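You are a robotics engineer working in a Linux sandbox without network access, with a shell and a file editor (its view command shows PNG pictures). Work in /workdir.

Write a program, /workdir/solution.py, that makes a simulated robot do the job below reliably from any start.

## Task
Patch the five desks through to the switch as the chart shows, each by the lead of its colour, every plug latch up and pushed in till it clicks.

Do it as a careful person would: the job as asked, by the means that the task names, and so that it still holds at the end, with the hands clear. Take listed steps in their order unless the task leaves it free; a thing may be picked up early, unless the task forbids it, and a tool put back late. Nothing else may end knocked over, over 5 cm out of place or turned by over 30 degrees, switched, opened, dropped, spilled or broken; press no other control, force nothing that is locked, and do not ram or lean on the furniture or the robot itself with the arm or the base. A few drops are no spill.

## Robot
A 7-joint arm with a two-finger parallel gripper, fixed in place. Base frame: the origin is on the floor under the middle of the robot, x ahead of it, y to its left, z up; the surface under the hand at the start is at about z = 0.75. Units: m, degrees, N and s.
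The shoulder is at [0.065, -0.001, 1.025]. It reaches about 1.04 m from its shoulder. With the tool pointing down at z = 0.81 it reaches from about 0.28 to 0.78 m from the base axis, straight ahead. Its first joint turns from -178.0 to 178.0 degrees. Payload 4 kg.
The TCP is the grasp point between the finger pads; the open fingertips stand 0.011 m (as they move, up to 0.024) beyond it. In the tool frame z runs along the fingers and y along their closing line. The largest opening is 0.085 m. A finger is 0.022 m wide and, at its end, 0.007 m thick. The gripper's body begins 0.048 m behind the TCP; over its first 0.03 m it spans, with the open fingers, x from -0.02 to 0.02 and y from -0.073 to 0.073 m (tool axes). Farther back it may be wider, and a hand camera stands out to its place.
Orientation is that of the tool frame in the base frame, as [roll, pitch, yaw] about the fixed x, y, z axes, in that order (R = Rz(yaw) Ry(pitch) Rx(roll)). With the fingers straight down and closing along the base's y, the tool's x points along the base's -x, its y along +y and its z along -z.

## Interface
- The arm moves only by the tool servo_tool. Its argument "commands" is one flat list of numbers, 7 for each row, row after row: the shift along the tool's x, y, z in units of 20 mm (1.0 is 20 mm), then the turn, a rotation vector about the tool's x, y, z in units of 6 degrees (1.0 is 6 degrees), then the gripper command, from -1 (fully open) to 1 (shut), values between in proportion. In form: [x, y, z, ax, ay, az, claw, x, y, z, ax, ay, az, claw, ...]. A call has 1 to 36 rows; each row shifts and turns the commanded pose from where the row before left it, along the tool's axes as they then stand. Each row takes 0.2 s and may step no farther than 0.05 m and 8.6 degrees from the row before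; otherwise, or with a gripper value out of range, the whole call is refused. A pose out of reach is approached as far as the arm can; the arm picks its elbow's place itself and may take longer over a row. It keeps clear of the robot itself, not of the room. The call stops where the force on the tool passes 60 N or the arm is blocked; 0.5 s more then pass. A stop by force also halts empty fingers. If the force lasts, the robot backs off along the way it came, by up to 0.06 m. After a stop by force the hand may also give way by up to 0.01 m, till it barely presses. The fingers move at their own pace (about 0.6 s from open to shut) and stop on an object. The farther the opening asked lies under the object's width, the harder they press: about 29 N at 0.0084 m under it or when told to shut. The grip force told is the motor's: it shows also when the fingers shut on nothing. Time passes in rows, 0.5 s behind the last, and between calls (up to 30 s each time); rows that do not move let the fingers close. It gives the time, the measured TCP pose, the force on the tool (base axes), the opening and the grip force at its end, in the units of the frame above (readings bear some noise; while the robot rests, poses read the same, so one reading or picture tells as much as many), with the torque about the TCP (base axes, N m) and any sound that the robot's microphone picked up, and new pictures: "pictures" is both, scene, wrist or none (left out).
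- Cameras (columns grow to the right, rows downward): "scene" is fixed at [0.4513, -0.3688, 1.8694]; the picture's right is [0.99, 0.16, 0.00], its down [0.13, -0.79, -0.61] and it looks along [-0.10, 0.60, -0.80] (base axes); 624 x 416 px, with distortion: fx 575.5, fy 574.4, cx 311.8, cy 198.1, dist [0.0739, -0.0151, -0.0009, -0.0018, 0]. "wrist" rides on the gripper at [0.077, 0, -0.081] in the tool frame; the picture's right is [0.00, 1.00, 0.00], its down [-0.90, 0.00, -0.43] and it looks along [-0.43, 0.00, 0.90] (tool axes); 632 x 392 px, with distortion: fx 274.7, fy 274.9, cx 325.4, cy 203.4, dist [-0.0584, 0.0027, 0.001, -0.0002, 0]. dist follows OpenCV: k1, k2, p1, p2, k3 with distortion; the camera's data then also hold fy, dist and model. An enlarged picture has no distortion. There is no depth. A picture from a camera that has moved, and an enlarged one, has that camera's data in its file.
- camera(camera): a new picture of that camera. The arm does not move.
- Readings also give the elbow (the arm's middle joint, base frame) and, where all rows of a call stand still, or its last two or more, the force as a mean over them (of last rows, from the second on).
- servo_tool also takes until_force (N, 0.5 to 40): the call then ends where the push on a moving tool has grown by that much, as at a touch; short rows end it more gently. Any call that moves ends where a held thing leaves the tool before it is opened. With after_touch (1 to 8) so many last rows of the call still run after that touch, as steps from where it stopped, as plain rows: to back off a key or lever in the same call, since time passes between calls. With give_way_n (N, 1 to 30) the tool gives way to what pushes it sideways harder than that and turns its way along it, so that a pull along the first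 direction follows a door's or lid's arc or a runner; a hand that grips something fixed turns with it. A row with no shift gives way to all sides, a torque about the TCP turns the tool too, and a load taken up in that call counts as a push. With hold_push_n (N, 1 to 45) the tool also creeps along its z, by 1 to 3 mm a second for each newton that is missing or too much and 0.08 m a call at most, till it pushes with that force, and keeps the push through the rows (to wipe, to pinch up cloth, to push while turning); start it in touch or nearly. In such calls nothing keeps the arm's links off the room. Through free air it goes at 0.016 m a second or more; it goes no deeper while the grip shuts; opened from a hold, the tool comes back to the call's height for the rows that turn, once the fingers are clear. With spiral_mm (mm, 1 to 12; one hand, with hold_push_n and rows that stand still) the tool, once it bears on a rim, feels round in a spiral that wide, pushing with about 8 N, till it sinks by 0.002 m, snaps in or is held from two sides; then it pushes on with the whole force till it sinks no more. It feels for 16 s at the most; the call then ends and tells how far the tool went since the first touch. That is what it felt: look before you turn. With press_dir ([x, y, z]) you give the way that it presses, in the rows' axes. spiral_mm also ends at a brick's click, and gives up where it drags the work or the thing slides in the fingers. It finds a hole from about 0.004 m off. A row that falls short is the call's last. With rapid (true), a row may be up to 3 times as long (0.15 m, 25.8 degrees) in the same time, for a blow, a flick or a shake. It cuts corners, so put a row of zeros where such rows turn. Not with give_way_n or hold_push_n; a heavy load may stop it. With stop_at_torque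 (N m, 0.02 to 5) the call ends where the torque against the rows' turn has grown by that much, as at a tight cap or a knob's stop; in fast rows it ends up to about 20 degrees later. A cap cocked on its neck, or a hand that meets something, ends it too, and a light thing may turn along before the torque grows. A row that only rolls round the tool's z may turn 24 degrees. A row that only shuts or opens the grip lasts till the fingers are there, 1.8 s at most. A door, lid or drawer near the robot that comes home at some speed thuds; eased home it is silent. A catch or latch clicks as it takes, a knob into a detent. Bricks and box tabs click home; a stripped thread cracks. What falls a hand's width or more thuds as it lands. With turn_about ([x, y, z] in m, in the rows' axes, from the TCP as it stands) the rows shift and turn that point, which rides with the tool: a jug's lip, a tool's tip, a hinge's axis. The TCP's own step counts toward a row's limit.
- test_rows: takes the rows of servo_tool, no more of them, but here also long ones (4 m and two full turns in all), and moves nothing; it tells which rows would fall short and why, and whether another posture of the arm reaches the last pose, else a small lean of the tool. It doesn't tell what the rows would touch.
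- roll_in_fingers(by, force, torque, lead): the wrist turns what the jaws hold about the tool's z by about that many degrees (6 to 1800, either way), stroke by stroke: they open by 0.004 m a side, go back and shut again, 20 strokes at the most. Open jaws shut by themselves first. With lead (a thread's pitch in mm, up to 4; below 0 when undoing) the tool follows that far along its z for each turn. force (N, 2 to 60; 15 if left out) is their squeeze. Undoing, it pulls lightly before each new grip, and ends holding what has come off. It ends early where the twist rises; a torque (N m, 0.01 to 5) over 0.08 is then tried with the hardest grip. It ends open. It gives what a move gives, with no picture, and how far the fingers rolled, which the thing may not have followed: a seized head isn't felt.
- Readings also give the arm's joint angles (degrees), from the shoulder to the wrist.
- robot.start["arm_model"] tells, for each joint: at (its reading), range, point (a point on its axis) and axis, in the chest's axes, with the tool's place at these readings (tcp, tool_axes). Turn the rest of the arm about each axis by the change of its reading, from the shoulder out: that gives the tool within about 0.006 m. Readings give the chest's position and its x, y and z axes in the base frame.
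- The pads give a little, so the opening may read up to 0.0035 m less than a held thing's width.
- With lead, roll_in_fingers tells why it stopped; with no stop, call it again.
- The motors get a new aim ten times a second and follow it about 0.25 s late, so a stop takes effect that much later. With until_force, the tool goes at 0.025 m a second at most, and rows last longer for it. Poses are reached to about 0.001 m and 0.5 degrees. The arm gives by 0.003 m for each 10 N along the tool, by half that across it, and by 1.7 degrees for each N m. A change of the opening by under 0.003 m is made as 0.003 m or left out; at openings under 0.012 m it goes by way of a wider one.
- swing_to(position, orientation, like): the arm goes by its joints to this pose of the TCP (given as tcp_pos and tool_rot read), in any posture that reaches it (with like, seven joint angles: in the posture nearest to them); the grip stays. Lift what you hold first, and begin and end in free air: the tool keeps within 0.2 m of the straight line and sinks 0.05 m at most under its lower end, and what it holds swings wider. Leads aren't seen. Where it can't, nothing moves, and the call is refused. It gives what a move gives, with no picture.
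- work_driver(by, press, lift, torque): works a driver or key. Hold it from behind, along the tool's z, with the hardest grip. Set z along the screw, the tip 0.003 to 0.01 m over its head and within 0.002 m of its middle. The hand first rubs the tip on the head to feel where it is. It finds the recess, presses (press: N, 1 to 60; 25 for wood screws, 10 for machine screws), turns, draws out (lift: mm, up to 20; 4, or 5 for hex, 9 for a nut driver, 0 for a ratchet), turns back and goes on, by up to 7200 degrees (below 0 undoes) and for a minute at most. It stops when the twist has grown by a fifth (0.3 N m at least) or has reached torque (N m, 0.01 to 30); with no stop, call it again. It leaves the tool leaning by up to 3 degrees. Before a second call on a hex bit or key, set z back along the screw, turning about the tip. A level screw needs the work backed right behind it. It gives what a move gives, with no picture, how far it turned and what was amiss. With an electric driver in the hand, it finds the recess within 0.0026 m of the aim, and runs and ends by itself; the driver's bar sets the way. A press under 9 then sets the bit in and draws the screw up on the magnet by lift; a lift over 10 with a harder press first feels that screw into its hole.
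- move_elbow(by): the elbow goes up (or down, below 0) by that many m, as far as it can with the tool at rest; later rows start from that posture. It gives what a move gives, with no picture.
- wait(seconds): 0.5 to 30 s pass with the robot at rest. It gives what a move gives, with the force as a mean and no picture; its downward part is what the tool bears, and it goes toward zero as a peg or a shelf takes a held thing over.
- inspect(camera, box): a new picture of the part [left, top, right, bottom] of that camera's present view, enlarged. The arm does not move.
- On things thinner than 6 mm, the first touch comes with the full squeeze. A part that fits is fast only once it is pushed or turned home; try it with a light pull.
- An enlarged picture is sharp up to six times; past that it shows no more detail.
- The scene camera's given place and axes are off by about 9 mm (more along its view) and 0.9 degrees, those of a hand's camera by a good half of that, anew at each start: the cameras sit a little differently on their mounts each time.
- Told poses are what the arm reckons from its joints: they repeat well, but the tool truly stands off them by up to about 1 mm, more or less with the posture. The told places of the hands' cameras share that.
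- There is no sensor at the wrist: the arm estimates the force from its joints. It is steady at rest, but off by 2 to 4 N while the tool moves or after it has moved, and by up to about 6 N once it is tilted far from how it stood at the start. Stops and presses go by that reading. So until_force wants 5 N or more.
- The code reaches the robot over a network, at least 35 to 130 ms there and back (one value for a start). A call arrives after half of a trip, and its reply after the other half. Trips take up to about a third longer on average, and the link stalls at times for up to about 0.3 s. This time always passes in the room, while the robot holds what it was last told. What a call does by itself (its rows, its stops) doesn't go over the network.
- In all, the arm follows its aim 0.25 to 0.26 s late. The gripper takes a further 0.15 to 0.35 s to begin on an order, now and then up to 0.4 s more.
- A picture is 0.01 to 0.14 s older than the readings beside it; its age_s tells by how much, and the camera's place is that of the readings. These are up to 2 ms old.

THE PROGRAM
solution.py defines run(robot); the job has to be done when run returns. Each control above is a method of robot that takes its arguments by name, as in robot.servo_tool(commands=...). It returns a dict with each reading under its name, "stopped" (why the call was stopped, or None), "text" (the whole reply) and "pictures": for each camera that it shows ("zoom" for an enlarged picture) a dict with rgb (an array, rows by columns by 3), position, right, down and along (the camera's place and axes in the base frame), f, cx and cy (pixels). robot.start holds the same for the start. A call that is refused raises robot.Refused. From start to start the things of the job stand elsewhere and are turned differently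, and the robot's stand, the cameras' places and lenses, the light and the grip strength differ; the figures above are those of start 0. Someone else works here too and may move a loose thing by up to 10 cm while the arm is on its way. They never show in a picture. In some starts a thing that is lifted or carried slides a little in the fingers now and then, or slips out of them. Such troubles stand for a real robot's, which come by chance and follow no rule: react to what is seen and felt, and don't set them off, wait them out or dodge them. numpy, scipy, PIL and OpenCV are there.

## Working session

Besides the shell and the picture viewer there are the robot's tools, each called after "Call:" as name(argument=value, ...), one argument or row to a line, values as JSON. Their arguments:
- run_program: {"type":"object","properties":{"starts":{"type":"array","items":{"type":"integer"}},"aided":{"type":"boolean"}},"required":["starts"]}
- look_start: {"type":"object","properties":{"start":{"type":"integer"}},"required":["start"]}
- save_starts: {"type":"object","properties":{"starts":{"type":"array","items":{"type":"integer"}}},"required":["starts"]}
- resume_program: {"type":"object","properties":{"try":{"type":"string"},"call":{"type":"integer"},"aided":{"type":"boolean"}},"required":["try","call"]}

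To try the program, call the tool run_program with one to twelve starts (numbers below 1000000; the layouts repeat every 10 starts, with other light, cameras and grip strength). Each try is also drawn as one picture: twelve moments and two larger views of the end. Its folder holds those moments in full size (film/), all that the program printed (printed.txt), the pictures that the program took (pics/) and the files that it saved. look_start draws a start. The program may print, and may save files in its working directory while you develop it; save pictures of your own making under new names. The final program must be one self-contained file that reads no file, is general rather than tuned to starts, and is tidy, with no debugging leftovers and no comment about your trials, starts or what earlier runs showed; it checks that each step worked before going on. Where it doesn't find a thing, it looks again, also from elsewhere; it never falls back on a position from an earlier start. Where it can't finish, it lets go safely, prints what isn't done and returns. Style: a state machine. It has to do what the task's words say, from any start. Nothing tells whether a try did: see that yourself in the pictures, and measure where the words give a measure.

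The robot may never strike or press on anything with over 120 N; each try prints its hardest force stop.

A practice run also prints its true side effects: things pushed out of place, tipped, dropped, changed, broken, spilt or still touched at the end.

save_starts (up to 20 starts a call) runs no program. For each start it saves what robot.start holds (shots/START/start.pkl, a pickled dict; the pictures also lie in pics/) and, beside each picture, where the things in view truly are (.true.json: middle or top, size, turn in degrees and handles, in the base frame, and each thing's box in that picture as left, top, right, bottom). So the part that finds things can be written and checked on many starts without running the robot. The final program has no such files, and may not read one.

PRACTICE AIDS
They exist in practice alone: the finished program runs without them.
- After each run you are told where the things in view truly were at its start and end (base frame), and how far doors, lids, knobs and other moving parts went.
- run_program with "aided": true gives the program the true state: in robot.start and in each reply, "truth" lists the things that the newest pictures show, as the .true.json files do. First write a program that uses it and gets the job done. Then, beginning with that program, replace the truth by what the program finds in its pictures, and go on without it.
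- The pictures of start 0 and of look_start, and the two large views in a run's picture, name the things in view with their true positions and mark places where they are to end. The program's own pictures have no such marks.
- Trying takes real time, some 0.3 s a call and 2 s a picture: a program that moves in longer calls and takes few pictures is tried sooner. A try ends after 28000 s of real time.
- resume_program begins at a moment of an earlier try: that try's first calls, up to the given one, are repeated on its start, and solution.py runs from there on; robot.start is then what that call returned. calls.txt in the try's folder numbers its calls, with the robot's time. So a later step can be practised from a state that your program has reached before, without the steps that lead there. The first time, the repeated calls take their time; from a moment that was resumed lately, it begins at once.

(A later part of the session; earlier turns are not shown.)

Call:
run_program(
  starts=[0,2],
  aided=true,
)

```text
start 0: the program crashed; ended at 65 s after 35 calls; force stops 0; side effects: none; picture: runs/011_start0/film.png
truly, at the start (base frame, m): yellow patch lead middle [0.587, 0.305, 0.753]; yellow plug middle [0.453, 0.385, 0.756], turned 62.0 degrees; yellow plug middle [0.472, 0.422, 0.756], turned 62.0 degrees; blue patch lead middle [0.447, 0.111, 0.753]; blue plug middle [0.34, 0.232, 0.756], turned 34.0 degrees; blue plug middle [0.375, 0.255, 0.756], turned 34.0 degrees; red patch lead middle [0.26, 0.569, 0.753]; red plug middle [0.363, 0.444, 0.756], turned -133.0 degrees; red plug middle [0.392, 0.475, 0.756], turned -133.0 degrees; green patch lead middle [0.116, 0.514, 0.753]; green plug middle [0.257, 0.434, 0.756], turned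 -112.0 degrees; green plug middle [0.272, 0.473, 0.756], turned -112.0 degrees; orange patch lead middle [0.147, 0.363, 0.752]; orange plug middle [0.287, 0.282, 0.756], turned -113.0 degrees; orange plug middle [0.303, 0.321, 0.756], turned -113.0 degrees
truly, at the end (base frame, m): yellow patch lead middle [0.587, 0.305, 0.753]; yellow plug middle [0.453, 0.385, 0.756], turned 62.0 degrees; yellow plug middle [0.472, 0.422, 0.756], turned 62.0 degrees; blue patch lead middle [0.447, 0.111, 0.753]; blue plug middle [0.34, 0.232, 0.756], turned 34.0 degrees; blue plug middle [0.375, 0.255, 0.756], turned 34.0 degrees; red patch lead middle [0.26, 0.569, 0.753]; red plug middle [0.363, 0.444, 0.756], turned -133.0 degrees; red plug middle [0.392, 0.475, 0.756], turned -133.0 degrees; green patch lead middle [0.116, 0.514, 0.753]; green plug middle [0.257, 0.434, 0.756], turned -112.0 degrees; green plug middle [0.272, 0.473, 0.756], turned -112.0 degrees; orange patch lead middle [0.147, 0.363, 0.752]; orange plug middle [0.287, 0.282, 0.756], turned -113.0 degrees; orange plug middle [0.303, 0.321, 0.756], turned -113.0 degrees; patch chart middle [0.615, 0.625, 0.883], turned -45.0 degrees
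4  0.0054  0.0009] [24, 24] 0.1626
    [24] chart [('007', 49, '2'), ('008', 219, '1'), ('009', 1, '4'), ('010', 141, '3'), ('012', 25, '6')]
[28] t=52 INSPECT yellow lead in 2 P0(0.4799,0.4189,0.7563 y150.0 p0.0 r0.0 s0.90)
    [30] near P0(0.4771,0.4195,0.7565 y151.7 p0.0 r-0.1 s0.78) notch 0.0023 covered False G(gap22 roll-20 run0)
        truth-est [ 1.8  0.2 -0.5] yaw 0.3 tilt 90 q [20.5, 67.7, -76.7, 70.0, -115.5, -85.7, 63.0]
    [33] touched inf [ 0.     -0.0005 -0.0011]
    [33] GRIP -> CHOOSE
Traceback (most recent call last):
  File "solution.py", line 1397, in run
    j = Dev(Spy(robot)); j.states = open('states.pkl', 'wb'); j.run(); print('time', j.robot.last['time_s'], 'calls', j.robot.n)
                                                              ~~~~~^^
  File "solution.py", line 1008, in run
    state = self.step(state)
  File "solution.py", line 1384, in step
    new = Job.step(s, state)
  File "solution.py", line 1011, in step
    return getattr(self, state.name.lower())()
           ~~~~~~~~~~~~~~~~~~~~~~~~~~~~~~~~~^^
  File "solution.py", line 1090, in choose
    self.plan = self.overview()
                ~~~~~~~~~~~~~^^
  File "solution.py", line 1076, in overview
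    self.arm.travel(self.spot(-0.165, 0, 0.35), self.heading)
    ~~~~~~~~~~~~~~~^^^^^^^^^^^^^^^^^^^^^^^^^^^^^^^^^^^^^^^^^^
  File "solution.py", line 144, in travel
    return self.follow([(self.aim + (to - self.aim) * s, tool_axes(self.heading + turn * s, self.lean + tilt * s))
           ~~~~~~~~~~~^^^^^^^^^^^^^^^^^^^^^^^^^^^^^^^^^^^^^^^^^^^^^^^^^^^^^^^^^^^^^^^^^^^^^^^^^^^^^^^^^^^^^^^^^^^^
  File "solution.py", line 112, in follow
    self.note(self.robot.servo_tool(commands=[float(r) for r in rows], **options))
              ~~~~~~~~~~~~~~~~~~~~~^^^^^^^^^^^^^^^^^^^^^^^^^^^^^^^^^^^^^^^^^^^^^^
  File "solution.py", line 1358, in call
    rep = getattr(s._r, name)(**k); s.n += 1
Refused: row 1 steps farther than a row can; nothing moved

start 2: the program ran to its end; ended at 879 s after 540 calls; force stops 0; side effects: none; picture: runs/011_start2/film.png
truly, at the start (base frame, m): yellow patch lead middle [0.67, 0.162, 0.754]; yellow plug middle [0.581, 0.294, 0.756], turned 24.0 degrees; yellow plug middle [0.604, 0.31, 0.756], turned 33.0 degrees; blue patch lead middle [0.578, 0.153, 0.754]; blue plug middle [0.431, 0.199, 0.756], turned 56.0 degrees; blue plug middle [0.437, 0.244, 0.756], turned 63.0 degrees; red patch lead middle [0.224, 0.513, 0.755]; red plug middle [0.362, 0.427, 0.756], turned -112.0 degrees; red plug middle [0.378, 0.467, 0.757], turned -115.0 degrees; green patch lead middle [0.252, 0.547, 0.753]; green plug middle [0.269, 0.382, 0.756], turned -164.0 degrees; green plug middle [0.337, 0.407, 0.758], turned -161.0 degrees; orange patch lead middle [0.163, 0.35, 0.752]; orange plug middle [0.294, 0.256, 0.756], turned -118.0 degrees; orange plug middle [0.314, 0.293, 0.756], turned -118.0 degrees
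truly, at the end (base frame, m): yellow patch lead middle [0.592, 0.218, 0.756]; yellow plug middle [0.529, 0.366, 0.756], turned 17.0 degrees; yellow plug middle [0.572, 0.346, 0.78], turned -44.0 degrees; blue patch lead middle [0.543, 0.187, 0.758]; blue plug middle [0.37, 0.12, 0.756], turned 87.0 degrees; blue plug middle [0.546, 0.374, 0.78], turned -44.0 degrees; red patch lead middle [0.449, 0.346, 0.771]; red plug middle [0.626, 0.294, 0.78], turned -45.0 degrees; red plug middle [0.387, 0.532, 0.78], turned -43.0 degrees; green patch lead middle [0.452, 0.346, 0.776]; green plug middle [0.413, 0.506, 0.78], turned -46.0 degrees; green plug middle [0.599, 0.321, 0.781], turned -45.0 degrees; orange patch lead middle [0.308, 0.383, 0.762]; orange plug middle [0.379, 0.229, 0.756], turned -136.0 degrees; orange plug middle [0.466, 0.451, 0.78], turned -46.0 degrees
0.2033,0.4000,0.7563 y165.0 p0.0 r0.0 s0.93)
    [430] near P2(0.2030,0.4008,0.7564 y166.5 p0.0 r0.0 s0.78) notch 0.0020 covered False G(gap22 roll0 run0)
        truth-est [ 0.3 -0.2 -0.4] yaw -0.5 tilt 90 q [94.3, 29.6, 25.3, 106.8, 163.6, -47.3, 104.3]
    [434] touched -0.0005 [-0.0006 -0.0001 -0.0005]
    [436] shut 0.0139 [-0.0005  0.0002  0.0004]
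    [440] align P2(0.6014,0.2683,0.7781 y45.5 p-1.4 r0.0 s0.68) [ 1.2  0.  -1.9] True [-0.   0.3  0.1] 0.0008
        truth-est [-1.5  0.1  0.8] yaw 0.0 tilt 90 q [49.4, 61.1, 51.7, 70.7, 132.6, -69.4, 48.0]
    [442] met 0.0065
    [443] pressed 17 0.0102 [-17.8   3.1   2.4]
   [444] heard snap [-16.1, -10.9, 2.9]
    [444] pressed 24 0.0127 [-19.1   3.8   2.9]
    [449] seat P2(0.6229,0.2900,0.7803 y45.3 p-0.1 r-0.0 s0.81) [-3.  -0.1  0. ]
    [449] RELEASE -> CHOOSE
[454] t=744 REGRIP red lead in 4 P2(0.6328,0.2887,0.7563 y44.4 p0.0 r0.0 s0.00)
    [456] seat P2(0.6230,0.2900,0.7803 y45.3 p0.0 r-0.1 s0.81) [-3.  -0.1  0. ]
    [459] REGRIP -> PUSH
    [460] pressed 17 0.0129 [-17.7   3.8   6.8]
    [461] pressed 24 0.0138 [-24.8   4.9   8.4]
    [462] pressed 30 0.0143 [-30.    7.    7.8]
    [467] seat P2(0.6237,0.2908,0.7803 y44.9 p-0.1 r0.1 s0.81) [-1.8 -0.1  0. ]
    [467] RELEASE -> CHOOSE
[472] t=769 TOW orange lead in 6 P4(0.5045,0.2830,0.7563 y-21.2 p0.0 r0.0 s0.00)
    [472] tow G(gap17 roll0 run0) 14 [0.2649 0.3133 0.7748] 7.4817
    [477] touched -0.0005
    [479] shut 0.0027
    [483] TOW -> CHOOSE
[488] t=796 TOW orange lead in 6 P4(0.4716,0.2692,0.7563 y-21.6 p0.0 r0.0 s0.00)
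    [488] tow G(gap17 roll0 run0) 7 [0.37   0.2559 0.7748] 17.8473
    [492] touched 0.0080
    [492] TOW -> CHOOSE
[497] t=810 TOW orange lead in 6 P4(0.4721,0.2715,0.7563 y-13.6 p0.0 r0.0 s0.00)
    [497] tow G(gap17 roll0 run0) 10 [0.3308 0.275  0.7748] 4.3674
    [501] touched 0.0049
    [503] shut 0.0024
    [504] TOW -> CHOOSE
[509] t=827 TOW orange lead in 6 P4(0.4710,0.2735,0.7563 y-14.8 p0.0 r0.0 s0.00)
    [509] tow G(gap17 roll0 run0) 10 [0.3284 0.2831 0.7748] -6.2687
    [513] touched 0.0002
    [515] shut 0.0036
    [519] TOW -> CHOOSE
[524] t=851 TOW blue lead in 008 P1(0.3468,0.1736,0.7563 y167.3 p0.0 r0.0 s0.00)
    [524] tow G(gap17 roll-0 run0) 9 [0.4609 0.1143 0.7748] 152.3481
    [528] touched -0.0003
    [530] shut 0.0036
    [534] TOW -> CHOOSE
Not done: yellow lead in 007
Not done: yellow lead in 2
Not done: blue lead in 008
Not done: red lead in 4
Not done: orange lead in 6
time 878.3 calls 539
```

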